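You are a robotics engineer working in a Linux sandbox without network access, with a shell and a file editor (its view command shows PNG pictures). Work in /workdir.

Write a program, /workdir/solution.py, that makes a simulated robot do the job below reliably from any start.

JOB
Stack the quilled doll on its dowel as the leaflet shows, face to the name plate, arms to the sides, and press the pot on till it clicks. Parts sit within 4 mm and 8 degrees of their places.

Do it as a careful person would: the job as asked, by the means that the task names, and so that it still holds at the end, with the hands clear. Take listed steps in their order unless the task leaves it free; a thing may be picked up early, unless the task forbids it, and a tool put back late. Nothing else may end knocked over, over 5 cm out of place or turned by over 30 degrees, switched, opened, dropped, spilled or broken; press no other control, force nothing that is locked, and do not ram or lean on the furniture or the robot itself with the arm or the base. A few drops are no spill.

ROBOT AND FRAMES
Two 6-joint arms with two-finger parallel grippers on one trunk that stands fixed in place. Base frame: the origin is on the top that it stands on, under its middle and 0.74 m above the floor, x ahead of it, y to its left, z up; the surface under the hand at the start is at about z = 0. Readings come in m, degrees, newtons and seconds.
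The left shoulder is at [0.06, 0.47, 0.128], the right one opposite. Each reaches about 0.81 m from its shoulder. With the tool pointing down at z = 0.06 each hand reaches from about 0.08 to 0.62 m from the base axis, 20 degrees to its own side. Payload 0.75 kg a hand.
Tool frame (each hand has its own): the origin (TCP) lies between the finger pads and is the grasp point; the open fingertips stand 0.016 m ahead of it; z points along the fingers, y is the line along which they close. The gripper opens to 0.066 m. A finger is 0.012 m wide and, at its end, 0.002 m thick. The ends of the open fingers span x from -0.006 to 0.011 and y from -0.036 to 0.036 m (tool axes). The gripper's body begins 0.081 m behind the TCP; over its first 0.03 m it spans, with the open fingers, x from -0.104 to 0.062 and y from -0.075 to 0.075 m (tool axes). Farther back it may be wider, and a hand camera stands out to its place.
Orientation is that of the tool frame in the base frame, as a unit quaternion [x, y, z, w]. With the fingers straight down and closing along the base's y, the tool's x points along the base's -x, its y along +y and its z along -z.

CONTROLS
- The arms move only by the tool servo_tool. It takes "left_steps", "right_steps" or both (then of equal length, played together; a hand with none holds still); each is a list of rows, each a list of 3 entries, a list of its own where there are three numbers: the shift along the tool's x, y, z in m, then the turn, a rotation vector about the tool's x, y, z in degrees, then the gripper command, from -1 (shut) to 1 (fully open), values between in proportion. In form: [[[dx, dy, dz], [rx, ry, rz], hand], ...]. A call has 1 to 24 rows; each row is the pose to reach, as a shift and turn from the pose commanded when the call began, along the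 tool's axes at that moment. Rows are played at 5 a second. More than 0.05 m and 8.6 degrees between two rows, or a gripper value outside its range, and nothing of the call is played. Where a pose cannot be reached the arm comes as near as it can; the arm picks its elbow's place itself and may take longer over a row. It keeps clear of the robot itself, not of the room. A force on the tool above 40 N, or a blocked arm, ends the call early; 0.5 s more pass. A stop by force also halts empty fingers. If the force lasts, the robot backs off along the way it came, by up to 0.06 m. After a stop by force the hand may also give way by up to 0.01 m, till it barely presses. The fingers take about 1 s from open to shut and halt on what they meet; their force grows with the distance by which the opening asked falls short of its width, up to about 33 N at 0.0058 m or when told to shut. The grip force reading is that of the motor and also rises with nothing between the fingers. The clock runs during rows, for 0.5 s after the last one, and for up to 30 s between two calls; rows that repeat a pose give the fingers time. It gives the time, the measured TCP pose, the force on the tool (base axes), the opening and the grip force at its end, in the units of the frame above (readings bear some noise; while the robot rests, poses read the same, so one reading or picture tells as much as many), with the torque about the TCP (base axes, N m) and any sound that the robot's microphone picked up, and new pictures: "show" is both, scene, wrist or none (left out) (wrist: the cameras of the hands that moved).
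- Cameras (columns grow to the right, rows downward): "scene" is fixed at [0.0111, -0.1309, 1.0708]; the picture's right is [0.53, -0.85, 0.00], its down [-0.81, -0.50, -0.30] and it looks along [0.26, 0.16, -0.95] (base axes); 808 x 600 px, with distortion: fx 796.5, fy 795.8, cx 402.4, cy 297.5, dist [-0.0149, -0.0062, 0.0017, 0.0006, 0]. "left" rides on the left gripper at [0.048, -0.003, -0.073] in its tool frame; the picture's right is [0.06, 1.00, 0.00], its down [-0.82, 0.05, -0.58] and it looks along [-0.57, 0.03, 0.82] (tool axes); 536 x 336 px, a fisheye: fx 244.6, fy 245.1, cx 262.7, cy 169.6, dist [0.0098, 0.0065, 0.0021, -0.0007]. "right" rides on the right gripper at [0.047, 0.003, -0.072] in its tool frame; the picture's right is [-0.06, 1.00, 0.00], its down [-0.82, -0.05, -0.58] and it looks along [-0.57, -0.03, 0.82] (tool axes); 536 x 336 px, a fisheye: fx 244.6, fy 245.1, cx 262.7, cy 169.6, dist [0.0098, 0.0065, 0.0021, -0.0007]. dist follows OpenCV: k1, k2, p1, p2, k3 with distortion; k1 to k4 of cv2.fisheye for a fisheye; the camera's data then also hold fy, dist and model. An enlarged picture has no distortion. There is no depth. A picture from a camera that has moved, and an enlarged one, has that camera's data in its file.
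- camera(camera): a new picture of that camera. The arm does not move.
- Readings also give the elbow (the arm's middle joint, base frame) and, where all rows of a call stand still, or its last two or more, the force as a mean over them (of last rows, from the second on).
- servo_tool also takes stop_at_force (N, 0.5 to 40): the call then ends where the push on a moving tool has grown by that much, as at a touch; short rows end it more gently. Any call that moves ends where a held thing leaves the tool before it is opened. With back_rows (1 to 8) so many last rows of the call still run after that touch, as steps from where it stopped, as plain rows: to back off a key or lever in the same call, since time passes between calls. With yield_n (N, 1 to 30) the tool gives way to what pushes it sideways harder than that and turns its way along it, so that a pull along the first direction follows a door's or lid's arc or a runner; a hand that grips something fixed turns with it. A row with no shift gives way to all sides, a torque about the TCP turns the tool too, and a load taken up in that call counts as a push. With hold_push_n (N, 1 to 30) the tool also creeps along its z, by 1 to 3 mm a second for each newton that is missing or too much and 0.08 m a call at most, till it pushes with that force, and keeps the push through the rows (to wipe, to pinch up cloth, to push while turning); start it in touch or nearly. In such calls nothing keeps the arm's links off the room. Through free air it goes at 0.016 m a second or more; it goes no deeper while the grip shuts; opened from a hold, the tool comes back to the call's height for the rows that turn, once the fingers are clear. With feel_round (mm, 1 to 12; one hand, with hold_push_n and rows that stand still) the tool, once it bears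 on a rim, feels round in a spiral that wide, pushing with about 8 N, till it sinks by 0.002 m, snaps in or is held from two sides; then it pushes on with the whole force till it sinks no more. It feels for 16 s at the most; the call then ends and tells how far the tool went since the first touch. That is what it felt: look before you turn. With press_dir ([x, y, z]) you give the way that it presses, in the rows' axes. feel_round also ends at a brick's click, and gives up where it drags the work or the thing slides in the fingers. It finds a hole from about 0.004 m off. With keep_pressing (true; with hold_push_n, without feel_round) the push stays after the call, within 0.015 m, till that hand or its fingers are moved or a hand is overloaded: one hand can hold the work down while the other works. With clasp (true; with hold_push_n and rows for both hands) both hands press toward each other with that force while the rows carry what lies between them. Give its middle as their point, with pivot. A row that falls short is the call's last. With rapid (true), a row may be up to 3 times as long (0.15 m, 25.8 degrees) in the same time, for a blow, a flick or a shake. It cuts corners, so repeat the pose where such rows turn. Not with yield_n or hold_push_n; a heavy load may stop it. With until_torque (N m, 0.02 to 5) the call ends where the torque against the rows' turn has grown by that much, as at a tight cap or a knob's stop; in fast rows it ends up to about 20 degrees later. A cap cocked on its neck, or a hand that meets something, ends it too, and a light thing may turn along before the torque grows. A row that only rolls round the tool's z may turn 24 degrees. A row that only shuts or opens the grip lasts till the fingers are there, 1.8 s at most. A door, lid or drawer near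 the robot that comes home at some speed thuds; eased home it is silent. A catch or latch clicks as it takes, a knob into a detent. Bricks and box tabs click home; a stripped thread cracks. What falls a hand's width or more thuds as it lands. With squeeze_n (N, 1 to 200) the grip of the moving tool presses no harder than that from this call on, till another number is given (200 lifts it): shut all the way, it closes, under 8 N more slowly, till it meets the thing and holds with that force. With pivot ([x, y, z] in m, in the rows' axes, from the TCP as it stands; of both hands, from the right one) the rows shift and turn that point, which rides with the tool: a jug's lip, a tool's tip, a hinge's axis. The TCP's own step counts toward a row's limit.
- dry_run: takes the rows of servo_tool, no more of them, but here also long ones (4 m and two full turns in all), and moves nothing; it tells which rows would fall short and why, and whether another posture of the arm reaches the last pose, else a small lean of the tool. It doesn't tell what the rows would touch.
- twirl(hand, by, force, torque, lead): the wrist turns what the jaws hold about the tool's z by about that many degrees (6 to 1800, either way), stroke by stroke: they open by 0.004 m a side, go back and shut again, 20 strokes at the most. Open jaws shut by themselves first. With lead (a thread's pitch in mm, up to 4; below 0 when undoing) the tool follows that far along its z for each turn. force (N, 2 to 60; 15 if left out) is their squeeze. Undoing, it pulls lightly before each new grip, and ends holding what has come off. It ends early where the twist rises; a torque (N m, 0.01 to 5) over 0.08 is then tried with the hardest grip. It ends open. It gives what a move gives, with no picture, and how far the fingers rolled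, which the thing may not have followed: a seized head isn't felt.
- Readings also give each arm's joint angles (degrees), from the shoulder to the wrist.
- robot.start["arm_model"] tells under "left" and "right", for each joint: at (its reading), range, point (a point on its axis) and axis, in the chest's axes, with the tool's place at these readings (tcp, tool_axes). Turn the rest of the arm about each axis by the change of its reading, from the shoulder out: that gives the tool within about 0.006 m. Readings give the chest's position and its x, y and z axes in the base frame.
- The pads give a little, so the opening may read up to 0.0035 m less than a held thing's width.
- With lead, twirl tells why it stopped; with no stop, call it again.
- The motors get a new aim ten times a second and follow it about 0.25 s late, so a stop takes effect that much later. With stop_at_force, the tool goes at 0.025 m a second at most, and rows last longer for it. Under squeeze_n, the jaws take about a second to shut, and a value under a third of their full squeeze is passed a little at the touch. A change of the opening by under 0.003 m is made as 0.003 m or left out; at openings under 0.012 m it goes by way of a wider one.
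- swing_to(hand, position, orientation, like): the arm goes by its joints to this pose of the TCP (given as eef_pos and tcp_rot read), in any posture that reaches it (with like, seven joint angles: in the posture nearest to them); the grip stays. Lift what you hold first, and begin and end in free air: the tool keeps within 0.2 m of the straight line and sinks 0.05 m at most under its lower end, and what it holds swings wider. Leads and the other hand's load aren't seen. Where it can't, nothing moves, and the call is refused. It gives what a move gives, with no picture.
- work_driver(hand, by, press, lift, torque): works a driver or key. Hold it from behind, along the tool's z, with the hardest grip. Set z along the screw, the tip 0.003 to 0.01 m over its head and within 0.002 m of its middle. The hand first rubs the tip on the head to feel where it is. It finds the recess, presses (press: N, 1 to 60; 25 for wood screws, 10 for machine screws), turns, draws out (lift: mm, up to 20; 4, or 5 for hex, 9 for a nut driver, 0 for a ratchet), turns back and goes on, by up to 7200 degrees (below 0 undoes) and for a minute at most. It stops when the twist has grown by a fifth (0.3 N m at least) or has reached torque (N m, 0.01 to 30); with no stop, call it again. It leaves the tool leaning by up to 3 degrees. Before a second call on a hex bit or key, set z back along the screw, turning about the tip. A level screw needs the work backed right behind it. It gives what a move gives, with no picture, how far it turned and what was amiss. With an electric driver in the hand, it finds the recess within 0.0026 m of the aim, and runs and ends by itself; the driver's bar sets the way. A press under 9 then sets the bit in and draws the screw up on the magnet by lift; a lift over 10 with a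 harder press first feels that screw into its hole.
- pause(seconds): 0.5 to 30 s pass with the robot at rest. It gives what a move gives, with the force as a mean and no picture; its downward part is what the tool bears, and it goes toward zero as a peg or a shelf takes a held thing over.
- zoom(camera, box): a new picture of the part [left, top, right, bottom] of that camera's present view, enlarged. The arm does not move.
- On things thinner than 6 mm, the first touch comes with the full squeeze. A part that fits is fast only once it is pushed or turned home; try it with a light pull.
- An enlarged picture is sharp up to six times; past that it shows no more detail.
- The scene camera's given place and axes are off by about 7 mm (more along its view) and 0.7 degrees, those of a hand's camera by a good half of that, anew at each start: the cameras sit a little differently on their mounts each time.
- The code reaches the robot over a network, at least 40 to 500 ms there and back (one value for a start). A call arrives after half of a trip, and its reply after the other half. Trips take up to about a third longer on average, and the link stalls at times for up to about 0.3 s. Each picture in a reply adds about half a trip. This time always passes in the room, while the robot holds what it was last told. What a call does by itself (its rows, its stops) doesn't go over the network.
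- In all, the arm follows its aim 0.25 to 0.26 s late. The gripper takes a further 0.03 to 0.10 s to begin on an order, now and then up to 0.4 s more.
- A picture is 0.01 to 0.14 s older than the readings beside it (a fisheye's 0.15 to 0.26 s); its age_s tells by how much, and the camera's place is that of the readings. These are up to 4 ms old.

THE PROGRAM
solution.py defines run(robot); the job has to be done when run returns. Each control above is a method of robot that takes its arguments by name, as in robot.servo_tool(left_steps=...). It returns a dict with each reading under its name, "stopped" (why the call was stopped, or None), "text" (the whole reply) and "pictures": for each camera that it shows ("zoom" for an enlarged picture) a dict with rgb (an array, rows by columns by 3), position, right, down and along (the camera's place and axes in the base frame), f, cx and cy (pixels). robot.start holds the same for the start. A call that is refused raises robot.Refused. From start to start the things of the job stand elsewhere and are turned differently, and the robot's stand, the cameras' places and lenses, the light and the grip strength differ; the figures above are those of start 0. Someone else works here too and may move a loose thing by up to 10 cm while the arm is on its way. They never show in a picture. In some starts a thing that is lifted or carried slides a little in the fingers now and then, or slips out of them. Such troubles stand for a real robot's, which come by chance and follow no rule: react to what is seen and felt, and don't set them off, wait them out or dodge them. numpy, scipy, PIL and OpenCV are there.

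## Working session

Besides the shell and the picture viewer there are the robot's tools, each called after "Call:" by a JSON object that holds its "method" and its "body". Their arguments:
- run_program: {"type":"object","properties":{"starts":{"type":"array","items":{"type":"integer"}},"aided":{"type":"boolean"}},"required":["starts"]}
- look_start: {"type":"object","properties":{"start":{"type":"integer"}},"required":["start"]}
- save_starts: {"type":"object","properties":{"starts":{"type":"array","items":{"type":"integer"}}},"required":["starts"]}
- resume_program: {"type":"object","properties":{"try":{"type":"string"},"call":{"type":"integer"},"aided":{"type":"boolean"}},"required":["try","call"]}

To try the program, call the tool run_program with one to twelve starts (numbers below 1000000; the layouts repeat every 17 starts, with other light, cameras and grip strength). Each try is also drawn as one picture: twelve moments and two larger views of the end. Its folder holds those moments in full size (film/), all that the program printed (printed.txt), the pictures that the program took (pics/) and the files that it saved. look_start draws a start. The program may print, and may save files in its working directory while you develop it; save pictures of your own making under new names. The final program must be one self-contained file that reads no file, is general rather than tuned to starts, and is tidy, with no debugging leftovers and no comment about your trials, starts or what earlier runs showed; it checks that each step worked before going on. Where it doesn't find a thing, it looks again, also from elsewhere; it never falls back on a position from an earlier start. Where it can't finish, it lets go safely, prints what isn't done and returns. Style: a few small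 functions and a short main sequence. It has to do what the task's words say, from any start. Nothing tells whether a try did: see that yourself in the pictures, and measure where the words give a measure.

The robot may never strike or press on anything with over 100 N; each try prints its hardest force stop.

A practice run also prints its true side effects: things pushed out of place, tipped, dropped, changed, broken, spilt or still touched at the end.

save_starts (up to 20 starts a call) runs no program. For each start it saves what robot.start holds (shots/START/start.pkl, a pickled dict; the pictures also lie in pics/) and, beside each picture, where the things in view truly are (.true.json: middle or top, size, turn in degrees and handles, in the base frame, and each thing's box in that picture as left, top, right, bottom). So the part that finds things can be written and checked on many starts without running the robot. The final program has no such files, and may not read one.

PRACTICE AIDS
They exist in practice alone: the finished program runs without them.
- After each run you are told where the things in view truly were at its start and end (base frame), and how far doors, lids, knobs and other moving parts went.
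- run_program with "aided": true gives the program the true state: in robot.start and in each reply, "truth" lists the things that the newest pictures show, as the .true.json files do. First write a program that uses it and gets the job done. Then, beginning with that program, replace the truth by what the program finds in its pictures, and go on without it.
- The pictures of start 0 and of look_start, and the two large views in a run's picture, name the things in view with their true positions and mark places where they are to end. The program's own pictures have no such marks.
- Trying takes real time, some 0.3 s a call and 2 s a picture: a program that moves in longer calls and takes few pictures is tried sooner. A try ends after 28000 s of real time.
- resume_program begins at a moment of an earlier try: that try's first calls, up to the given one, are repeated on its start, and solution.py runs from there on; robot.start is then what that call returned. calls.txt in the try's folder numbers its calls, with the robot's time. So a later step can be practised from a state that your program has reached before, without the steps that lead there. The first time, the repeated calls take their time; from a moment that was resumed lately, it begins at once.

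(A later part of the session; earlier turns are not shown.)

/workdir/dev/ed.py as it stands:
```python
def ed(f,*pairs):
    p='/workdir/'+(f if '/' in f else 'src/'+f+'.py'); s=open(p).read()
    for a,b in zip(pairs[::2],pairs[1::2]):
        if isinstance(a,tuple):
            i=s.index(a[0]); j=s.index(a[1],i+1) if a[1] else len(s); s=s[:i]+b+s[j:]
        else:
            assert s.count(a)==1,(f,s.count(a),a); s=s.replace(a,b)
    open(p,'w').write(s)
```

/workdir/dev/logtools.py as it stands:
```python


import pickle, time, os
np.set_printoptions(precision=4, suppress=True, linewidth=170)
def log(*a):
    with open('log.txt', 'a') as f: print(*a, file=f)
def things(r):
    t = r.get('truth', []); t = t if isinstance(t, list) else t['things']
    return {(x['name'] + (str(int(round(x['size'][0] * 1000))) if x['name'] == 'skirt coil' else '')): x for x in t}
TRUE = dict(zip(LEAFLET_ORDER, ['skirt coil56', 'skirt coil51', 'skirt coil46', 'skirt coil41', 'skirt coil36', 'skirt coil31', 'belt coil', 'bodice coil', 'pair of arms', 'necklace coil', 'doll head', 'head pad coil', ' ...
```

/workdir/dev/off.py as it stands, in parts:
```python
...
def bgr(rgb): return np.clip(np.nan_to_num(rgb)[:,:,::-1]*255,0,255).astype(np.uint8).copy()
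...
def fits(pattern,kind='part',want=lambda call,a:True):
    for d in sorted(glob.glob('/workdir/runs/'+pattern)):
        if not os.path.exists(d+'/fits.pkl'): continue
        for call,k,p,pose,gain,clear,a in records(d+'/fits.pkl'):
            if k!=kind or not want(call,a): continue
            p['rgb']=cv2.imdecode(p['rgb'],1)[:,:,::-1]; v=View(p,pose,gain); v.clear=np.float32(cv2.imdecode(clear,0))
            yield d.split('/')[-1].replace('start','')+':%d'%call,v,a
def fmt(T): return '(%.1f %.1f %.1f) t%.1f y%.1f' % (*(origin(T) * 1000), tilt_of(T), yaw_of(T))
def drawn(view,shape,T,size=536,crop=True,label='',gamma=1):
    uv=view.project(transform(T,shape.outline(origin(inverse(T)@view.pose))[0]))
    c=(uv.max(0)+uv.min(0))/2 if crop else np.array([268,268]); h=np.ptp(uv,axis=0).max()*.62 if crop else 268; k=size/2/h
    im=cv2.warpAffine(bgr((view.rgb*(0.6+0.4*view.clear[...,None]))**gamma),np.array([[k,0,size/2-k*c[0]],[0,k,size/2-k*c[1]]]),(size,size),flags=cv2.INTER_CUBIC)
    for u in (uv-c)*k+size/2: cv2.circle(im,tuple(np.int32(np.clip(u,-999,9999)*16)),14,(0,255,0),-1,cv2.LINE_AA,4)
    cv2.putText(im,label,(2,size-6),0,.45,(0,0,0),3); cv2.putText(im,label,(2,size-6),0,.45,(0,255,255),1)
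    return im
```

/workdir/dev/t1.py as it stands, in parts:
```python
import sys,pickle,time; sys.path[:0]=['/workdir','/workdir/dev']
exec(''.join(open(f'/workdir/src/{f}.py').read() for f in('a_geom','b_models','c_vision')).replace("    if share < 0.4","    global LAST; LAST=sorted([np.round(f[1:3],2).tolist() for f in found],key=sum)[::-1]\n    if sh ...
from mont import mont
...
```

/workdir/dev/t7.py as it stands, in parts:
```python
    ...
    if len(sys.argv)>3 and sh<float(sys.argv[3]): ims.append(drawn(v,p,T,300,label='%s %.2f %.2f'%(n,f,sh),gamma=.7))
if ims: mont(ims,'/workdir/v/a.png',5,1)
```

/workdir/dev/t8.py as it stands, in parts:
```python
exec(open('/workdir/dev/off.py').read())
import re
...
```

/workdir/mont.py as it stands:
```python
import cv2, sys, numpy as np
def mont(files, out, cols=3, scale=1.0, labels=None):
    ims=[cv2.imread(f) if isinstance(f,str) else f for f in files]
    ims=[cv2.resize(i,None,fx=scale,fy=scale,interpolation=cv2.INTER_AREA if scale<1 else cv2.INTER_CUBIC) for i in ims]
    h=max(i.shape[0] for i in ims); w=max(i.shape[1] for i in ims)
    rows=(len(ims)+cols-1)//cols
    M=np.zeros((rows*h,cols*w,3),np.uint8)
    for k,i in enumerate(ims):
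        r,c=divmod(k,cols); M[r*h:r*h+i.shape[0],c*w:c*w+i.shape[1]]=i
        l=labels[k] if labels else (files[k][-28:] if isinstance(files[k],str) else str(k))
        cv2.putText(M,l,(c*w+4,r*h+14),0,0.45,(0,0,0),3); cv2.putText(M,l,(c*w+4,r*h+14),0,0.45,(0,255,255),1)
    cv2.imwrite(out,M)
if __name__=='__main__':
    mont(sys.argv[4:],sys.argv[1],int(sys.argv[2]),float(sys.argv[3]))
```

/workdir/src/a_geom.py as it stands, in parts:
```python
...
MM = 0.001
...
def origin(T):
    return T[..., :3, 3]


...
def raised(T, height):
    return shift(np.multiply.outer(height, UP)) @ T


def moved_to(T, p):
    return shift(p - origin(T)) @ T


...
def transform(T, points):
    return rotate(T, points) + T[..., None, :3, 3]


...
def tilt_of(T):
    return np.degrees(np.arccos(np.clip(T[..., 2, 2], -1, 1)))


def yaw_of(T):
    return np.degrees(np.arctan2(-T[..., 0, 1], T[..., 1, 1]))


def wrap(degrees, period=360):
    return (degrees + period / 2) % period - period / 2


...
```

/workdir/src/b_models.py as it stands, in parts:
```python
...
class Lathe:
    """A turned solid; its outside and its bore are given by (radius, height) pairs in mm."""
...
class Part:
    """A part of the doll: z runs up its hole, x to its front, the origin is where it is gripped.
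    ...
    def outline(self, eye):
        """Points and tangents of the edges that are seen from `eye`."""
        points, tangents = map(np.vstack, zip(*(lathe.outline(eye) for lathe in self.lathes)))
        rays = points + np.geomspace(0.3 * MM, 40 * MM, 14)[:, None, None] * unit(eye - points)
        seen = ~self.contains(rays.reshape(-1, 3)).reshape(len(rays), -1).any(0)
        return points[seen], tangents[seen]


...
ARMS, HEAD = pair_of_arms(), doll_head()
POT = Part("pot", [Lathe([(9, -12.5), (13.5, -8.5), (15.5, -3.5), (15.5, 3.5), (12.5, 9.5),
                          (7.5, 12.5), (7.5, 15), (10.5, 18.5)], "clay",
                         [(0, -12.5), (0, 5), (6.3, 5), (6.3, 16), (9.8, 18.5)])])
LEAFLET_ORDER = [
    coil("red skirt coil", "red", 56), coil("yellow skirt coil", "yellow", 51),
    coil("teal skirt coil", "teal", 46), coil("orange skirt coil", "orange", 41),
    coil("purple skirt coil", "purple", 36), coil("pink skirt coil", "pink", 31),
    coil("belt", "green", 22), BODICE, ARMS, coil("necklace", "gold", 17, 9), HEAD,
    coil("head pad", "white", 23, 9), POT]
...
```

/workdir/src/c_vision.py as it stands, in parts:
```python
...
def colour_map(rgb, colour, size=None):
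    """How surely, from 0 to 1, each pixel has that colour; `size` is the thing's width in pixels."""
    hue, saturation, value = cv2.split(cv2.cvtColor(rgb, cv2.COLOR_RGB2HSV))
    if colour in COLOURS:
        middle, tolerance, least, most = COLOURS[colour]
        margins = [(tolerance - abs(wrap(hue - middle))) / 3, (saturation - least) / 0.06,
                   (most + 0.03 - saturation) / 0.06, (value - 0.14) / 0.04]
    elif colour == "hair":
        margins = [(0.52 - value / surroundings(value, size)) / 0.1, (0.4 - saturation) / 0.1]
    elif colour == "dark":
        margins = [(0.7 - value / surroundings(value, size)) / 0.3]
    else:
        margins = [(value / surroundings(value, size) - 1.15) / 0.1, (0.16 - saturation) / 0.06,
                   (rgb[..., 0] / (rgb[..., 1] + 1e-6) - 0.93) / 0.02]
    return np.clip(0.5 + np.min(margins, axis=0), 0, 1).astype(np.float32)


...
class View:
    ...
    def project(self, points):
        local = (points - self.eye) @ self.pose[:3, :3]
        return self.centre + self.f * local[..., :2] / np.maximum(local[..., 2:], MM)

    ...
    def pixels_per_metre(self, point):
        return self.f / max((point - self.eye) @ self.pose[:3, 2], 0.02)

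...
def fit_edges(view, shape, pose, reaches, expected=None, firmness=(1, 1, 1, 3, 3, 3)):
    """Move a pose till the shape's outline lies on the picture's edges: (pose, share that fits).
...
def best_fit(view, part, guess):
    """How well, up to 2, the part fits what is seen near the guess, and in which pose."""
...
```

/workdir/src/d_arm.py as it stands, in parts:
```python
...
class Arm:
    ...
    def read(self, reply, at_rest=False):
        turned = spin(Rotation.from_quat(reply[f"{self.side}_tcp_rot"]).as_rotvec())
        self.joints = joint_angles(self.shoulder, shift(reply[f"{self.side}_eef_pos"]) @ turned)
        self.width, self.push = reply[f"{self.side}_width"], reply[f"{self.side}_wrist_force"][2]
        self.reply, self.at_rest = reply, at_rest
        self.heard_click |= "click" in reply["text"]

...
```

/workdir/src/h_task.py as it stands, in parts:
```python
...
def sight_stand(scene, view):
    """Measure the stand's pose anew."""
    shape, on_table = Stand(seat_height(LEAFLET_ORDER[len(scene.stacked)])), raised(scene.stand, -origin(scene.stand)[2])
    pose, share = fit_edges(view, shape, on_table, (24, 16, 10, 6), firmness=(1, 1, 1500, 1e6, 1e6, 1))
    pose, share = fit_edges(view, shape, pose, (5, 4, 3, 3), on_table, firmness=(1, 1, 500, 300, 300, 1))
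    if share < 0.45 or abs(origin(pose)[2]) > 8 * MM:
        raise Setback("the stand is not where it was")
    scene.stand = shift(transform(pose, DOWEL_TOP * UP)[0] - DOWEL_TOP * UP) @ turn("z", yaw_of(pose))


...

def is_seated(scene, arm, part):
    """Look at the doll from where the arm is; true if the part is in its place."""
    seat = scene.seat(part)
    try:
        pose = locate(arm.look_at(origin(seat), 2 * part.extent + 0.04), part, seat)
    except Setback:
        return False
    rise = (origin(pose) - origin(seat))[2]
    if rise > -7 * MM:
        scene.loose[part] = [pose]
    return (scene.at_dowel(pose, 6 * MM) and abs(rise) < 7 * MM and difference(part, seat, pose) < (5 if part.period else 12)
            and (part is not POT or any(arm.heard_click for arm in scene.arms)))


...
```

```bash
cd /workdir && cat > dev/t9.py <<'EOF'
exec(open('/workdir/dev/off.py').read())
ims=[];seen={}
for n,v,a in fits('017*','part',lambda c,a:a[0]==12 and a[3] and a[3]['tilt']<5 and a[4]!='is_seated'):
    k=(n.split(':')[0],a[4])
    if k in seen: continue
    seen[k]=1
    T=a[2] if a[2] is not None else a[1]
    T=moved_to(np.eye(4),origin(T)); 
    uv=v.project(transform(T,POT.points)); c=(uv.max(0)+uv.min(0))/2; h=np.ptp(uv,axis=0).max()*.62; size=230;k=size/2/h
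    im=cv2.warpAffine(bgr(v.rgb*1.3),np.array([[k,0,size/2-k*c[0]],[0,k,size/2-k*c[1]]]),(size,size),flags=cv2.INTER_CUBIC)
    cv2.putText(im,n+a[4][:4],(2,size-6),0,.45,(0,255,255),1); ims.append(im)
print(len(ims)); mont(ims[:24],'/workdir/v/a.png',6,1)
EOF
python dev/t9.py
```

```text
21
```

View /workdir/v/a.png

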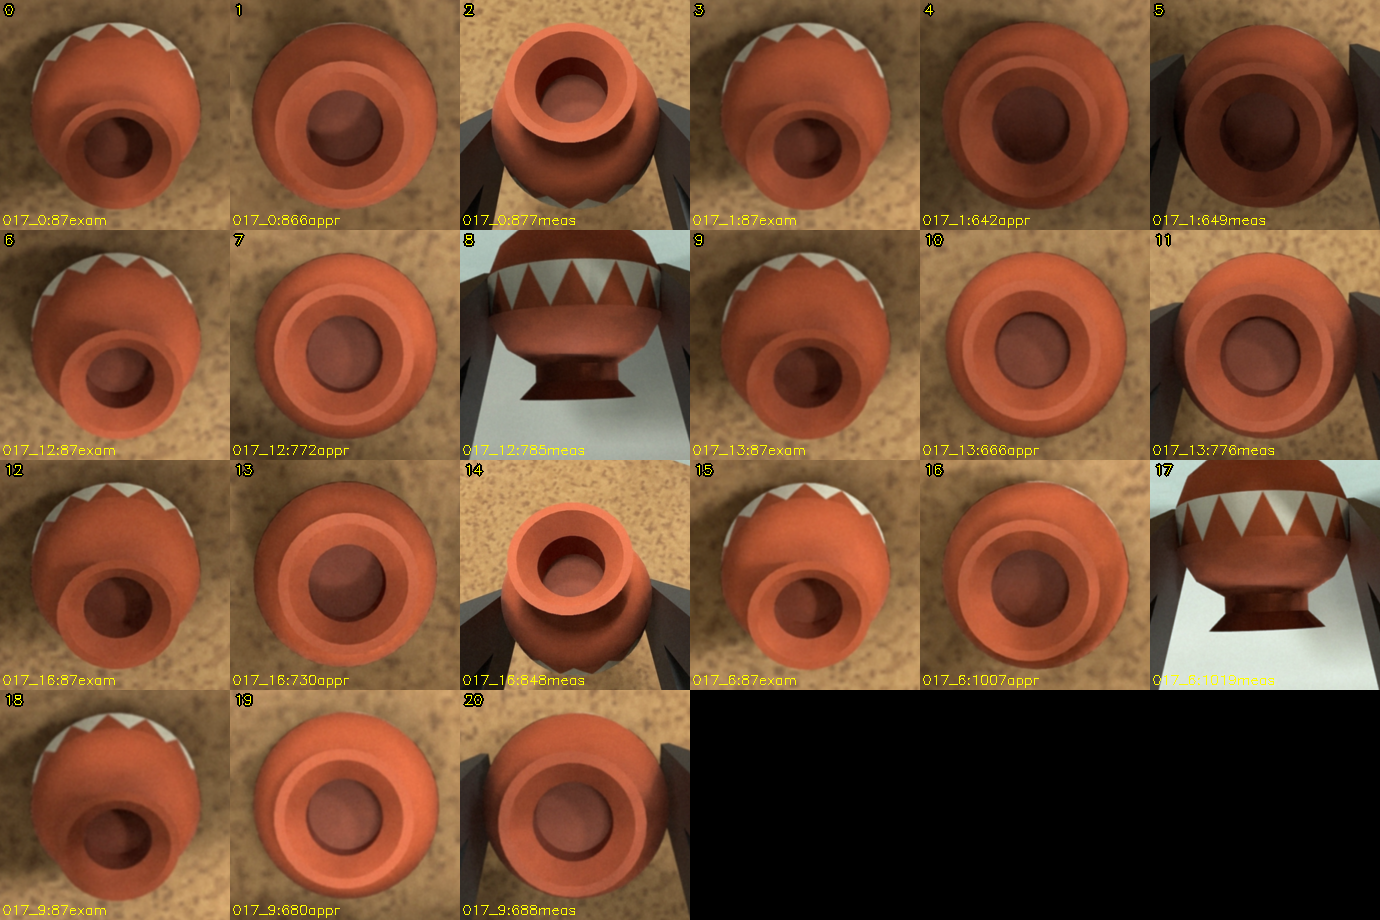

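```bash
cd /workdir && cat > dev/t10.py <<'EOF'
exec(open('/workdir/dev/off.py').read())
D=[];seen={}
for n,v,a in fits('017*','part',lambda c,a:a[0]==12 and a[3] and a[3]['tilt']<5 and a[4]!='is_seated'):
    k=(n.split(':')[0],a[4])
    if k in seen: continue
    seen[k]=1
    T=a[2] if a[2] is not None else a[1]
    D.append([n,v,moved_to(np.eye(4),origin(T))])
def make(p):
    return Part("pot",[Lathe([(9,-12.5),(p[0],p[1]),(15.5,p[2]),(15.5,p[3]),(p[4],p[5]),(p[6],p[7]),(p[6],p[8]),(p[9],18.5)],"clay",[(0,-12.5),(0,p[10]),(p[11],p[10]),(p[11],p[12]),(p[13],18.5)])])
p=np.array([13.5,-8.5,-3.5,3.5,12.5,9.5,7.5,12.5,15,10.5,7.5,5.5,15,9.])
def score(p,first=False):
    P=make(p); s=[]
    for d in D:
        if first:
            T,sh=max((fit_edges(d[1],P,fit_edges(d[1],P,raised(d[2],dz),(12,8),firmness=(1,1,1,600,600,600))[0],(5,4,3,3,2,2)) for dz in(-.006,0,.006)),key=lambda r:r[1]); d[2]=T
        else: T,sh=fit_edges(d[1],P,d[2],(3,3))
        s.append(sh)
    return np.array(s)
print(score(p,True).round(2))
for step in(.5,.25):
    best=score(p).mean()
    for i in [13,11,12,9,10,6,7,8,4,5,3,2,0,1]:
        for sg in(1,-1):
            while True:
                q=p.copy(); q[i]+=sg*step*(3 if i==10 else 1); s=score(q).mean()
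                if s>best+5e-4: best,p=s,q
                else: break
    print(p,best); print(score(p,True).round(2))
P=make(p); mont([drawn(v,P,T,230,label=n+' t%.1f'%tilt_of(T),gamma=.7) for n,v,T in D][:18],'/workdir/v/a.png',6,1)
EOF
time python dev/t10.py
```

```text
[0.62 0.59 0.59 0.57 0.61 0.55 0.59 0.65 0.63 0.55 0.66 0.59 0.61 0.61 0.62 0.61 0.65 0.68 0.55 0.63 0.58]
[13.5 -8.5 -3.5  4.5 12.5  9.5  7.  12.5 14.  10.5  9.   6.  15.5  9. ] 0.7771048178206438
[0.79 0.82 0.75 0.74 0.8  0.78 0.78 0.84 0.7  0.73 0.82 0.81 0.78 0.85 0.77 0.79 0.82 0.75 0.69 0.84 0.78]
[13.5  -8.5  -4.    4.5  12.25  9.5   7.25 12.5  14.   10.5   9.    6.   15.25  9.  ] 0.7875020428200505
[0.79 0.82 0.76 0.75 0.8  0.79 0.78 0.86 0.74 0.73 0.83 0.84 0.77 0.86 0.74 0.79 0.82 0.78 0.7  0.85 0.8 ]
real	0m10.486s
user	0m10.202s
sys	0m0.352s
```

View /workdir/v/a.png

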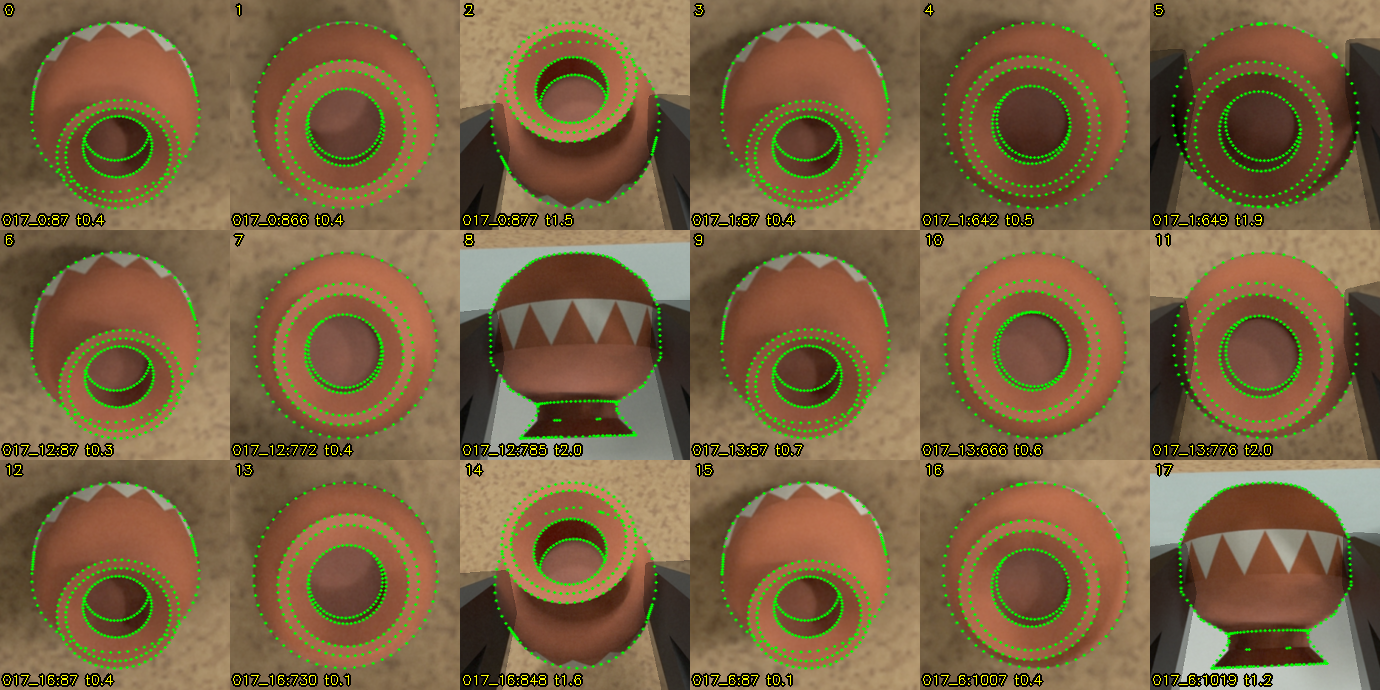

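```bash
cd /workdir && cat > /tmp/p.py <<'EOF'
exec(open('/workdir/dev/ed.py').read())
ed('b_models',('POT = Part(','LEAFLET_ORDER'),'''POT = Part("pot", [Lathe([(9, -12.5), (13.5, -8.5), (15.5, -3.8), (15.5, 4.3), (12.3, 9.5),
                          (7.3, 12.5), (7.3, 14.5), (10.5, 18.5)], "clay",
                         [(0, -12.5), (0, 8.8), (6, 8.8), (6, 15.3), (9, 18.5)])])
''','40 * MM, 14)','40 * MM, 22)')
EOF
python /tmp/p.py; cat > dev/t11.py <<'EOF'
# t11.py pattern part-indices [every]: refit saved pictures from an upright guess and from the saved guess; compare tilt with the truth
exec(open('/workdir/dev/off.py').read())
idx=[int(x) for x in sys.argv[2].split(',')]; ims=[]; F=[]; t=time.time()
for i,(n,v,a) in enumerate(fits(sys.argv[1],'part',lambda c,a:a[0] in idx and a[3] and np.linalg.norm(origin(a[1])-a[3]['centre'])<0.03)):
    if i%int(sys.argv[3] if len(sys.argv)>3 else 1): continue
    p=LEAFLET_ORDER[a[0]]; f,T=best_fit(v,p,a[1]); tl=abs(wrap(tilt_of(T),180)) if p.two_sided else tilt_of(T); tt=abs(wrap(a[3]['tilt'],180)) if p.two_sided else a[3]['tilt']
    dy=abs(wrap(yaw_of(T)-a[3]['yaw']+90,p.period)) if p.period and tt<12 else 0
    F.append(f)
    if abs(tl-tt)>5 or f<1.2 or dy>6:
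        print(n,a[4],p.colour,'fit %.2f'%f,fmt(T),a[3]['centre'],a[3]['tilt'],'dy %.0f'%dy); ims.append(drawn(v,p,T,230,label=n+' %.2f t%.0f/%d'%(f,tl,tt),gamma=.7))
print(len(F),np.percentile(F,[0,5,25,50,75]).round(2),'%.1fs each'%((time.time()-t)/len(F)))
if ims: mont(ims[:24],'/workdir/v/a.png',6,1)
EOF
python dev/t11.py '017*' 12
```

```text
017_0:877 measure_hold clay fit 1.32 (294.2 -258.7 64.7) t6.0 y110.2 [0.292, -0.259, 0.064] 1 dy 0
017_0:882 measure_hold clay fit 1.38 (357.5 -65.5 208.3) t0.5 y-76.0 [0.357, -0.067, 0.205] 178 dy 0
017_0:893 measure_hold clay fit 1.24 (260.7 -421.2 243.9) t119.6 y53.2 [0.26, -0.422, 0.242] 51 dy 0
017_0:913 examine clay fit 1.21 (247.6 -92.8 22.6) t160.8 y-48.1 [0.252, -0.09, 0.016] 90 dy 0
017_0:918 approach clay fit 1.11 (250.8 -83.8 20.9) t118.8 y50.7 [0.252, -0.09, 0.016] 90 dy 0
017_0:923 approach clay fit 1.13 (245.3 -88.6 14.5) t90.0 y-179.9 [0.252, -0.09, 0.016] 90 dy 0
017_0:984 examine clay fit 0.97 (253.7 -84.8 5.4) t6.0 y0.1 [0.252, -0.09, 0.016] 90 dy 0
017_0:993 examine clay fit 1.22 (248.4 -87.3 19.6) t59.3 y-13.0 [0.252, -0.09, 0.016] 90 dy 0
017_0:997 approach clay fit 1.15 (248.7 -87.9 19.6) t121.6 y10.9 [0.252, -0.09, 0.016] 90 dy 0
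017_0:1011 measure_hold clay fit 1.29 (251.3 -85.7 42.0) t133.1 y4.2 [0.254, -0.085, 0.042] 89 dy 0
017_0:1014 measure_hold clay fit 1.33 (258.5 -83.6 83.5) t137.3 y12.6 [0.256, -0.086, 0.082] 90 dy 0
017_0:1033 examine clay fit 1.19 (249.5 -91.7 18.5) t114.7 y130.6 [0.251, -0.094, 0.017] 68 dy 0
017_0:1110 examine clay fit 1.31 (252.1 -61.1 17.6) t132.2 y-31.4 [0.251, -0.061, 0.016] 0 dy 0
017_0:1118 approach clay fit 1.23 (241.1 -65.9 22.1) t105.7 y73.3 [0.251, -0.061, 0.016] 0 dy 0
017_0:1123 approach clay fit 1.33 (251.0 -60.2 14.7) t7.8 y20.6 [0.251, -0.061, 0.016] 0 dy 0
017_0:1229 measure_hold clay fit 1.30 (372.2 -59.6 267.3) t40.3 y112.3 [0.372, -0.062, 0.264] 137 dy 0
017_0:1255 examine clay fit 1.17 (249.4 -91.8 10.4) t63.7 y14.1 [0.241, -0.094, 0.015] 111 dy 0
017_0:1257 examine clay fit 1.04 (240.9 -92.9 13.5) t153.2 y107.6 [0.241, -0.094, 0.015] 111 dy 0
017_0:1269 examine clay fit 1.34 (244.6 -93.3 17.2) t66.8 y9.6 [0.241, -0.094, 0.015] 111 dy 0
017_0:1273 approach clay fit 1.37 (244.8 -93.6 17.8) t156.8 y-131.6 [0.241, -0.094, 0.015] 111 dy 0
017_0:1277 approach clay fit 1.16 (239.6 -91.6 13.8) t106.5 y158.8 [0.241, -0.094, 0.015] 111 dy 0
017_0:1282 approach clay fit 1.28 (243.8 -93.9 15.9) t116.6 y-66.6 [0.241, -0.094, 0.015] 111 dy 0
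017_1:674 examine clay fit 1.35 (313.2 -95.1 12.9) t65.4 y-43.8 [0.324, -0.094, 0.015] 113 dy 0
017_1:676 examine clay fit 1.02 (315.5 -108.5 21.5) t40.7 y58.7 [0.324, -0.094, 0.015] 113 dy 0
017_1:680 approach clay fit 1.03 (313.1 -99.6 29.3) t53.9 y-136.0 [0.324, -0.094, 0.015] 113 dy 0
017_1:740 examine clay fit 1.15 (314.8 -96.5 15.9) t162.5 y64.1 [0.324, -0.094, 0.015] 113 dy 0
017_1:748 examine clay fit 0.89 (318.2 -104.3 27.3) t95.0 y109.8 [0.324, -0.094, 0.015] 113 dy 0
017_1:750 examine clay fit 1.16 (314.5 -94.9 11.3) t175.8 y113.6 [0.324, -0.094, 0.015] 113 dy 0
017_1:753 approach clay fit 1.12 (314.1 -95.6 12.3) t161.3 y-133.1 [0.324, -0.094, 0.015] 113 dy 0
017_1:762 measure_hold clay fit 1.17 (311.6 -96.4 40.6) t171.1 y-0.7 [0.323, -0.094, 0.052] 112 dy 0
017_1:765 measure_hold clay fit 1.31 (313.6 -95.8 88.9) t152.3 y3.3 [0.323, -0.094, 0.093] 112 dy 0
017_1:787 examine clay fit 1.14 (307.9 -84.8 14.2) t123.7 y137.5 [0.317, -0.083, 0.018] 42 dy 0
017_1:792 approach clay fit 1.15 (310.1 -84.2 19.5) t136.2 y-23.0 [0.317, -0.083, 0.018] 42 dy 0
017_1:796 approach clay fit 1.17 (307.6 -88.2 24.6) t156.1 y164.4 [0.317, -0.083, 0.018] 42 dy 0
017_1:807 examine clay fit 1.21 (313.0 -90.8 26.2) t138.6 y163.7 [0.317, -0.083, 0.018] 42 dy 0
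017_1:816 approach clay fit 1.18 (307.1 -94.4 18.4) t29.0 y-149.9 [0.317, -0.083, 0.018] 42 dy 0
017_1:923 examine clay fit 1.19 (313.4 -94.5 12.4) t166.9 y-23.8 [0.323, -0.092, 0.015] 111 dy 0
017_1:933 examine clay fit 1.34 (311.9 -93.4 15.4) t63.5 y-160.5 [0.323, -0.092, 0.015] 111 dy 0
017_1:937 approach clay fit 1.17 (313.3 -93.3 14.2) t155.6 y15.9 [0.323, -0.092, 0.015] 111 dy 0
017_1:947 approach clay fit 1.26 (313.6 -92.0 15.4) t122.9 y51.4 [0.323, -0.092, 0.015] 111 dy 0
017_1:955 examine clay fit 1.17 (315.9 -97.3 17.3) t152.8 y170.3 [0.323, -0.092, 0.015] 111 dy 0
017_1:960 approach clay fit 1.25 (313.4 -91.0 15.2) t165.5 y-110.6 [0.323, -0.092, 0.015] 111 dy 0
017_1:963 approach clay fit 1.24 (313.3 -88.7 14.5) t169.0 y-110.7 [0.323, -0.092, 0.015] 111 dy 0
017_1:1026 examine clay fit 1.07 (314.4 -95.8 12.8) t154.6 y-126.1 [0.323, -0.092, 0.015] 111 dy 0
017_1:1037 examine clay fit 1.01 (315.5 -95.8 29.0) t163.2 y-1.0 [0.323, -0.092, 0.015] 111 dy 0
017_1:1039 examine clay fit 1.21 (313.3 -90.4 15.5) t123.9 y39.5 [0.323, -0.092, 0.015] 111 dy 0
017_1:1045 approach clay fit 1.16 (312.6 -92.9 13.5) t135.1 y5.7 [0.323, -0.092, 0.015] 111 dy 0
017_12:776 approach clay fit 1.37 (238.6 -211.1 27.8) t176.5 y0.0 [0.241, -0.209, 0.024] 0 dy 0
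017_12:785 measure_hold clay fit 1.37 (240.4 -208.2 69.3) t177.6 y-0.0 [0.241, -0.206, 0.066] 0 dy 0
017_12:788 measure_hold clay fit 1.39 (239.9 -208.9 108.6) t177.7 y0.2 [0.241, -0.207, 0.105] 1 dy 0
017_12:812 approach clay fit 1.15 (309.2 -53.1 16.6) t94.3 y-59.0 [0.307, -0.047, 0.015] 90 dy 0
017_12:821 measure_hold clay fit 1.23 (305.7 -51.5 47.9) t121.9 y-70.8 [0.306, -0.05, 0.048] 89 dy 0
017_12:824 measure_hold clay fit 1.35 (307.0 -47.7 90.0) t132.7 y-78.3 [0.307, -0.047, 0.09] 89 dy 0
017_12:895 examine clay fit 1.30 (312.3 -68.3 23.1) t136.2 y-70.9 [0.308, -0.055, 0.017] 68 dy 0
017_12:903 examine clay fit 1.25 (305.0 -56.3 22.9) t151.8 y-131.2 [0.308, -0.055, 0.017] 68 dy 0
017_12:907 approach clay fit 1.25 (318.6 -60.3 23.3) t28.3 y-22.9 [0.308, -0.055, 0.017] 68 dy 0
017_12:917 measure_hold clay fit 1.24 (304.3 -59.6 52.5) t102.9 y-43.5 [0.307, -0.055, 0.057] 69 dy 0
017_12:920 measure_hold clay fit 1.36 (309.6 -60.1 96.2) t121.1 y-30.5 [0.307, -0.054, 0.097] 69 dy 0
017_12:945 approach clay fit 1.17 (309.3 -48.0 16.2) t112.7 y119.9 [0.309, -0.049, 0.015] 90 dy 0
017_12:950 approach clay fit 1.24 (308.3 -54.4 14.8) t156.8 y120.6 [0.309, -0.049, 0.015] 90 dy 0
017_12:955 approach clay fit 1.24 (309.5 -53.7 16.1) t127.2 y-79.9 [0.309, -0.049, 0.015] 90 dy 0
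017_12:963 examine clay fit 1.08 (311.1 -51.3 23.8) t123.3 y-104.8 [0.309, -0.049, 0.015] 90 dy 0
017_12:967 approach clay fit 1.20 (308.8 -54.9 15.3) t150.8 y44.7 [0.309, -0.049, 0.015] 90 dy 0
017_12:972 approach clay fit 1.20 (309.7 -53.7 15.4) t119.1 y-92.0 [0.309, -0.049, 0.015] 90 dy 0
017_12:986 measure_hold clay fit 1.21 (134.4 0.1 213.6) t166.1 y-25.5 [0.134, 0.001, 0.21] 19 dy 0
017_12:991 measure_hold clay fit 1.20 (188.1 -45.8 208.0) t2.7 y-33.6 [0.188, -0.044, 0.206] 19 dy 0
017_12:998 measure_hold clay fit 1.32 (185.5 -45.0 184.2) t7.3 y-33.4 [0.184, -0.043, 0.184] 14 dy 0
017_12:1006 measure_hold clay fit 1.33 (184.5 -45.8 274.9) t169.1 y-34.9 [0.184, -0.043, 0.265] 12 dy 0
017_12:1078 examine clay fit 1.19 (306.0 -52.0 15.3) t10.0 y-0.6 [0.307, -0.051, 0.015] 92 dy 0
017_12:1089 examine clay fit 1.22 (308.9 -59.7 19.7) t149.0 y144.8 [0.307, -0.051, 0.015] 92 dy 0
017_12:1093 approach clay fit 1.05 (313.8 -43.4 26.9) t39.2 y-67.5 [0.307, -0.051, 0.015] 92 dy 0
017_12:1101 examine clay fit 1.26 (308.8 -57.5 17.6) t147.4 y145.5 [0.307, -0.051, 0.015] 92 dy 0
017_12:1105 approach clay fit 1.05 (314.3 -50.2 26.9) t157.8 y-72.1 [0.307, -0.051, 0.015] 92 dy 0
017_12:1114 examine clay fit 1.13 (307.4 -56.9 20.9) t144.2 y46.5 [0.307, -0.051, 0.015] 92 dy 0
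017_12:1118 approach clay fit 1.28 (305.4 -52.9 14.9) t119.2 y49.4 [0.307, -0.051, 0.015] 92 dy 0
017_12:1122 approach clay fit 1.05 (305.4 -52.4 16.2) t113.9 y73.0 [0.307, -0.051, 0.015] 92 dy 0
017_12:1187 examine clay fit 1.20 (305.8 -49.2 16.1) t143.4 y-8.8 [0.307, -0.051, 0.015] 92 dy 0
017_12:1198 examine clay fit 1.20 (309.0 -59.8 23.1) t165.7 y110.0 [0.307, -0.051, 0.015] 92 dy 0
017_12:1202 approach clay fit 1.09 (308.3 -61.4 16.4) t131.9 y63.9 [0.307, -0.051, 0.015] 92 dy 0
017_13:670 approach clay fit 1.25 (292.2 -260.7 26.7) t169.9 y-1.3 [0.29, -0.261, 0.024] 0 dy 0
017_13:675 approach clay fit 1.30 (291.8 -262.9 20.5) t132.2 y163.3 [0.29, -0.261, 0.024] 0 dy 0
017_13:683 examine clay fit 1.29 (286.2 -260.0 32.4) t140.2 y-65.7 [0.29, -0.261, 0.024] 0 dy 0
017_13:687 approach clay fit 1.22 (291.3 -261.9 24.6) t136.0 y-145.5 [0.29, -0.261, 0.024] 0 dy 0
017_13:690 approach clay fit 1.37 (292.0 -261.8 21.4) t177.7 y112.7 [0.29, -0.261, 0.024] 0 dy 0
017_13:694 approach clay fit 1.30 (291.5 -259.3 20.0) t110.8 y173.2 [0.29, -0.261, 0.024] 0 dy 0
017_13:797 examine clay fit 1.07 (158.4 -119.4 25.2) t125.9 y-13.0 [0.155, -0.126, 0.015] 111 dy 0
017_13:801 approach clay fit 1.31 (158.1 -125.2 18.0) t166.9 y-168.1 [0.155, -0.126, 0.015] 111 dy 0
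017_13:805 approach clay fit 1.14 (157.1 -123.8 15.0) t159.2 y33.7 [0.155, -0.126, 0.015] 111 dy 0
017_13:809 approach clay fit 1.23 (157.1 -125.7 16.5) t164.2 y-23.5 [0.155, -0.126, 0.015] 111 dy 0
017_13:817 examine clay fit 1.27 (158.6 -122.8 15.5) t61.2 y-3.0 [0.155, -0.126, 0.015] 111 dy 0
017_13:821 approach clay fit 1.16 (151.7 -126.9 13.9) t112.2 y97.4 [0.155, -0.126, 0.015] 111 dy 0
017_13:825 approach clay fit 1.29 (156.6 -126.2 15.4) t127.7 y-175.9 [0.155, -0.126, 0.015] 111 dy 0
017_13:829 approach clay fit 1.13 (149.8 -121.0 20.7) t62.7 y-157.4 [0.155, -0.126, 0.015] 111 dy 0
017_13:889 examine clay fit 1.11 (155.2 -127.8 15.1) t5.9 y-0.0 [0.155, -0.126, 0.015] 111 dy 0
017_13:897 examine clay fit 1.13 (153.4 -126.0 13.3) t4.6 y-0.2 [0.155, -0.126, 0.015] 111 dy 0
017_13:901 approach clay fit 1.22 (156.8 -125.8 15.3) t164.5 y-97.2 [0.155, -0.126, 0.015] 111 dy 0
017_13:904 approach clay fit 1.13 (157.1 -125.5 14.8) t1.4 y0.2 [0.155, -0.126, 0.015] 111 dy 0
017_13:908 approach clay fit 1.28 (157.6 -126.4 17.0) t75.8 y-131.6 [0.155, -0.126, 0.015] 111 dy 0
017_13:922 examine clay fit 1.20 (149.1 -130.9 28.3) t152.0 y-21.8 [0.155, -0.126, 0.015] 111 dy 0
017_13:926 approach clay fit 1.11 (149.4 -130.1 29.6) t152.0 y50.3 [0.155, -0.126, 0.015] 111 dy 0
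017_13:936 examine clay fit 1.05 (148.3 -130.3 11.4) t101.1 y44.1 [0.155, -0.126, 0.015] 111 dy 0
017_13:938 examine clay fit 1.14 (158.4 -125.2 19.0) t65.9 y-128.3 [0.155, -0.126, 0.015] 111 dy 0
017_13:943 approach clay fit 1.23 (157.2 -126.0 16.6) t146.8 y-48.7 [0.155, -0.126, 0.015] 111 dy 0
017_13:947 approach clay fit 1.17 (151.5 -128.1 15.2) t117.4 y-137.2 [0.155, -0.126, 0.015] 111 dy 0
017_13:952 approach clay fit 1.05 (151.8 -131.7 15.3) t117.7 y67.6 [0.155, -0.126, 0.015] 111 dy 0
017_13:1013 examine clay fit 1.10 (152.0 -122.2 20.6) t4.2 y0.0 [0.155, -0.126, 0.015] 111 dy 0
017_13:1020 examine clay fit 1.12 (151.8 -127.7 15.1) t28.9 y8.1 [0.155, -0.126, 0.015] 111 dy 0
017_13:1024 approach clay fit 1.29 (156.7 -126.3 15.1) t178.3 y56.7 [0.155, -0.126, 0.015] 111 dy 0
017_13:1031 measure_hold clay fit 1.35 (159.1 -127.6 54.6) t127.4 y-152.9 [0.157, -0.127, 0.054] 110 dy 0
017_13:1034 measure_hold clay fit 1.31 (159.2 -126.7 95.3) t127.6 y-151.3 [0.157, -0.126, 0.094] 110 dy 0
017_16:734 approach clay fit 1.31 (361.6 -285.9 28.1) t166.4 y-1.3 [0.358, -0.284, 0.024] 0 dy 0
017_16:738 approach clay fit 1.28 (358.6 -284.9 21.6) t130.4 y164.0 [0.358, -0.284, 0.024] 0 dy 0
017_16:753 approach clay fit 1.36 (360.2 -287.0 27.9) t166.8 y-63.9 [0.358, -0.284, 0.024] 0 dy 0
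017_16:758 approach clay fit 1.34 (359.1 -284.2 21.2) t110.8 y81.0 [0.358, -0.284, 0.024] 0 dy 0
017_16:762 approach clay fit 1.29 (361.0 -276.4 29.4) t112.0 y102.8 [0.358, -0.284, 0.024] 0 dy 0
017_16:848 measure_hold clay fit 1.34 (363.1 -283.3 65.8) t173.7 y0.1 [0.36, -0.283, 0.063] 1 dy 0
017_16:854 measure_hold clay fit 1.44 (298.8 -52.8 212.9) t0.6 y-50.3 [0.296, -0.052, 0.213] 174 dy 0
017_16:868 measure_hold clay fit 1.42 (302.0 -48.6 212.4) t6.3 y-50.2 [0.3, -0.048, 0.215] 171 dy 0
017_16:872 measure_hold clay fit 1.42 (287.7 -71.0 200.0) t0.8 y-50.0 [0.286, -0.07, 0.203] 168 dy 0
017_16:879 measure_hold clay fit 1.32 (279.7 -65.4 182.6) t48.5 y174.5 [0.28, -0.065, 0.185] 127 dy 0
017_16:887 measure_hold clay fit 1.29 (285.4 -65.4 270.1) t48.3 y-9.5 [0.279, -0.063, 0.267] 128 dy 0
017_16:1067 examine clay fit 1.19 (198.9 -120.6 18.3) t133.0 y22.7 [0.194, -0.121, 0.018] 42 dy 0
017_16:1075 examine clay fit 1.26 (199.7 -121.9 18.6) t140.2 y-7.6 [0.194, -0.121, 0.018] 42 dy 0
017_16:1079 approach clay fit 1.23 (198.9 -125.9 21.0) t123.0 y38.0 [0.194, -0.121, 0.018] 42 dy 0
017_16:1084 approach clay fit 1.22 (193.8 -119.5 18.8) t57.9 y81.6 [0.194, -0.121, 0.018] 42 dy 0
017_16:1089 approach clay fit 1.22 (198.0 -123.6 20.5) t130.2 y38.9 [0.194, -0.121, 0.018] 42 dy 0
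017_16:1103 examine clay fit 1.24 (199.5 -121.8 18.0) t147.1 y-170.4 [0.194, -0.121, 0.018] 42 dy 0
017_16:1107 approach clay fit 1.18 (195.4 -120.4 25.6) t156.9 y51.9 [0.194, -0.121, 0.018] 42 dy 0
017_16:1111 approach clay fit 1.19 (197.1 -127.0 23.1) t112.1 y-47.1 [0.194, -0.121, 0.018] 42 dy 0
017_16:1115 approach clay fit 1.16 (197.7 -122.7 19.0) t162.8 y19.6 [0.194, -0.121, 0.018] 42 dy 0
017_16:1126 examine clay fit 1.22 (199.1 -129.3 29.6) t126.9 y-73.0 [0.194, -0.121, 0.018] 42 dy 0
017_16:1130 approach clay fit 1.19 (194.4 -118.5 18.8) t58.9 y-107.8 [0.194, -0.121, 0.018] 42 dy 0
017_16:1135 approach clay fit 1.26 (194.0 -122.3 16.8) t119.6 y165.5 [0.194, -0.121, 0.018] 42 dy 0
017_16:1139 approach clay fit 1.22 (198.2 -126.0 13.9) t108.3 y-86.4 [0.194, -0.121, 0.018] 42 dy 0
017_16:1147 measure_hold clay fit 1.15 (199.3 -124.0 51.8) t115.8 y-81.2 [0.196, -0.118, 0.055] 41 dy 0
017_16:1150 measure_hold clay fit 1.26 (197.2 -119.4 98.8) t138.7 y-90.8 [0.195, -0.12, 0.094] 41 dy 0
017_16:1221 examine clay fit 1.08 (404.5 -87.9 16.1) t148.7 y18.6 [0.399, -0.088, 0.015] 94 dy 0
017_16:1223 examine clay fit 0.93 (403.5 -92.4 8.6) t39.8 y-25.8 [0.399, -0.088, 0.015] 94 dy 0
017_16:1233 examine clay fit 0.96 (401.4 -82.5 5.2) t3.6 y-0.0 [0.399, -0.088, 0.015] 94 dy 0
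017_16:1235 examine clay fit 0.90 (404.9 -85.7 9.6) t157.3 y106.9 [0.399, -0.088, 0.015] 94 dy 0
017_6:1011 approach clay fit 1.34 (200.3 -220.2 26.3) t178.1 y0.0 [0.203, -0.218, 0.024] 0 dy 0
017_6:1019 measure_hold clay fit 1.38 (200.7 -218.2 68.4) t178.6 y-0.8 [0.203, -0.216, 0.065] 1 dy 0
017_6:1022 measure_hold clay fit 1.38 (201.1 -220.3 109.7) t178.5 y-1.1 [0.202, -0.218, 0.107] 1 dy 0
017_6:1047 approach clay fit 1.10 (361.8 -141.2 27.4) t147.0 y132.5 [0.368, -0.14, 0.016] 90 dy 0
017_6:1051 approach clay fit 1.25 (364.4 -144.6 16.2) t76.8 y-121.2 [0.368, -0.14, 0.016] 90 dy 0
017_6:1054 approach clay fit 1.31 (364.6 -145.4 14.4) t69.4 y-130.3 [0.368, -0.14, 0.016] 90 dy 0
017_6:1166 measure_hold clay fit 1.55 (169.6 -65.3 266.3) t121.1 y52.8 [0.173, -0.061, 0.265] 59 dy 0
017_6:1185 examine clay fit 1.28 (281.2 -68.2 12.4) t105.2 y-93.8 [0.284, -0.069, 0.015] 111 dy 0
017_6:1266 examine clay fit 1.30 (370.4 -154.1 17.6) t162.2 y119.0 [0.375, -0.148, 0.016] 0 dy 0
017_6:1270 approach clay fit 1.20 (370.7 -150.7 17.8) t174.1 y54.3 [0.375, -0.148, 0.016] 0 dy 0
017_9:706 measure_hold clay fit 1.20 (189.1 -5.4 253.6) t43.1 y-53.3 [0.188, -0.013, 0.254] 129 dy 0
017_9:732 examine clay fit 1.16 (309.3 -32.2 9.3) t63.4 y-108.6 [0.311, -0.047, 0.015] 111 dy 0
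017_9:734 examine clay fit 1.10 (309.5 -35.1 11.2) t3.8 y-0.1 [0.311, -0.047, 0.015] 111 dy 0
017_9:794 examine clay fit 1.13 (308.6 -36.7 15.6) t2.5 y0.0 [0.311, -0.047, 0.015] 111 dy 0
017_9:806 examine clay fit 1.22 (309.8 -43.6 13.4) t75.8 y78.6 [0.311, -0.047, 0.015] 111 dy 0
017_9:812 approach clay fit 1.31 (308.5 -37.3 13.2) t97.8 y97.1 [0.311, -0.047, 0.015] 111 dy 0
017_9:816 approach clay fit 1.30 (310.0 -39.6 12.7) t179.0 y116.1 [0.311, -0.047, 0.015] 111 dy 0
017_9:827 measure_hold clay fit 1.36 (312.4 -38.4 57.5) t177.1 y-161.2 [0.313, -0.045, 0.06] 111 dy 0
017_9:830 measure_hold clay fit 1.41 (311.7 -34.4 89.8) t147.7 y-61.8 [0.311, -0.039, 0.092] 111 dy 0
017_9:849 examine clay fit 1.29 (298.4 -10.6 14.8) t76.5 y47.9 [0.297, -0.019, 0.015] 111 dy 0
017_9:854 approach clay fit 1.22 (298.2 -8.3 14.3) t155.5 y-77.7 [0.297, -0.019, 0.015] 111 dy 0
017_9:857 approach clay fit 1.25 (297.2 -8.7 13.9) t47.0 y-144.7 [0.297, -0.019, 0.015] 111 dy 0
017_9:869 measure_hold clay fit 1.38 (296.3 -7.1 46.9) t149.6 y5.8 [0.295, -0.018, 0.048] 110 dy 0
017_9:872 measure_hold clay fit 1.45 (297.8 -5.9 91.6) t154.0 y-77.5 [0.295, -0.017, 0.092] 110 dy 0
017_9:891 examine clay fit 1.12 (306.2 7.9 15.1) t122.5 y-68.8 [0.312, 0.012, 0.015] 111 dy 0
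017_9:893 examine clay fit 1.23 (309.3 22.8 16.0) t164.1 y43.1 [0.312, 0.012, 0.015] 111 dy 0
017_9:897 approach clay fit 1.19 (308.7 22.3 16.9) t31.4 y4.2 [0.312, 0.012, 0.015] 111 dy 0
017_9:905 measure_hold clay fit 1.35 (304.6 16.4 46.2) t166.8 y111.7 [0.309, 0.013, 0.049] 110 dy 0
017_9:908 measure_hold clay fit 1.40 (306.1 15.1 88.8) t144.6 y-2.1 [0.31, 0.012, 0.09] 109 dy 0
017_9:980 examine clay fit 1.31 (310.9 -18.7 26.3) t155.9 y0.4 [0.309, -0.039, 0.017] 68 dy 0
017_9:991 examine clay fit 1.23 (307.3 -35.3 18.7) t43.4 y46.1 [0.309, -0.039, 0.017] 68 dy 0
017_9:995 approach clay fit 1.19 (308.8 -35.5 21.0) t42.7 y78.2 [0.309, -0.039, 0.017] 68 dy 0
017_9:998 approach clay fit 1.21 (307.9 -34.3 17.9) t49.0 y71.8 [0.309, -0.039, 0.017] 68 dy 0
017_9:1005 measure_hold clay fit 1.31 (309.1 -30.4 49.9) t61.5 y47.2 [0.308, -0.039, 0.053] 68 dy 0
017_9:1010 measure_hold clay fit 1.29 (148.7 68.6 224.9) t7.0 y-30.8 [0.15, 0.063, 0.226] 16 dy 0
017_9:1015 measure_hold clay fit 1.30 (187.3 23.1 205.2) t6.9 y-30.8 [0.188, 0.017, 0.206] 16 dy 0
017_9:1058 measure_hold clay fit 1.42 (327.5 -43.1 228.4) t137.5 y-150.3 [0.325, -0.046, 0.244] 3 dy 0
263 [0.89 1.06 1.2  1.3  1.64] 0.4s each
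```

```bash
cd /workdir && cat > dev/t9.py <<'EOF'
exec(open('/workdir/dev/off.py').read())
ims=[]; want=sys.argv[2].split(',')
for n,v,a in fits(sys.argv[1],'part',lambda c,a:any(w.endswith(':%d'%c) for w in want)):
    if n.split('_')[1] not in want: continue
    p=LEAFLET_ORDER[a[0]]; c=v.project(origin(a[2] if a[2] is not None else a[1])); h=v.pixels_per_metre(origin(a[1]))*p.extent*1.25; size=230;k=size/2/h
    im=cv2.warpAffine(bgr(v.rgb*1.3),np.array([[k,0,size/2-k*c[0]],[0,k,size/2-k*c[1]]]),(size,size),flags=cv2.INTER_CUBIC)
    cv2.putText(im,n+a[4][:4]+' T%d'%a[3]['tilt'],(2,size-6),0,.45,(0,255,255),1); ims.append(im)
mont(ims[:24],'/workdir/v/a.png',6,1)
EOF
python dev/t9.py '017*' 0:882,0:913,0:918,0:1110,0:1123,0:1269,1:674,1:787,1:933,12:776,12:903,13:801,13:1031,16:854,16:879,16:1079,9:812,9:995
```

```text
(no output)
```

View /workdir/v/a.png

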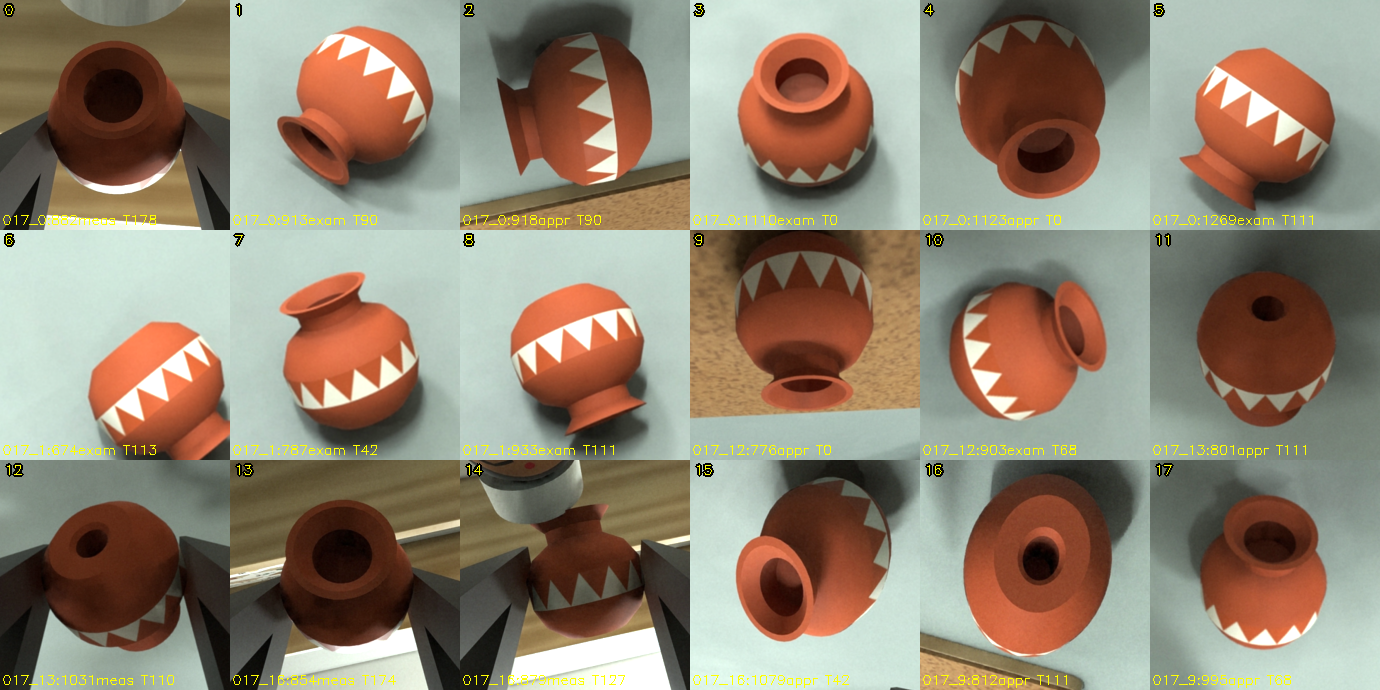

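```bash
cd /workdir && cat > /tmp/p.py <<'EOF'
exec(open('/workdir/dev/ed.py').read())
ed('b_models','''[(0, -12.5), (0, 8.8), (6, 8.8)''','''[(4, -12.5), (3.2, -11.7), (3.2, 0), (0, 0), (0, 8.8), (6, 8.8)''')
ed('c_vision','''    return np.clip(0.5 + np.min(margins, axis=0), 0, 1).astype(np.float32)
''','''    sure = np.clip(0.5 + np.min(margins, axis=0), 0, 1).astype(np.float32)
    if colour == "clay":  # bridge the pot's white pattern
        sure = cv2.morphologyEx(sure, cv2.MORPH_CLOSE, np.ones((int(size / 16) * 2 + 1,) * 2))
    return sure
''')
EOF
python /tmp/p.py; python dev/t11.py '017*' 12 > /tmp/o.txt; wc -l /tmp/o.txt; tail -1 /tmp/o.txt
```

```text
137 /tmp/o.txt
263 [1.12 1.16 1.23 1.37 1.65] 0.4s each
```

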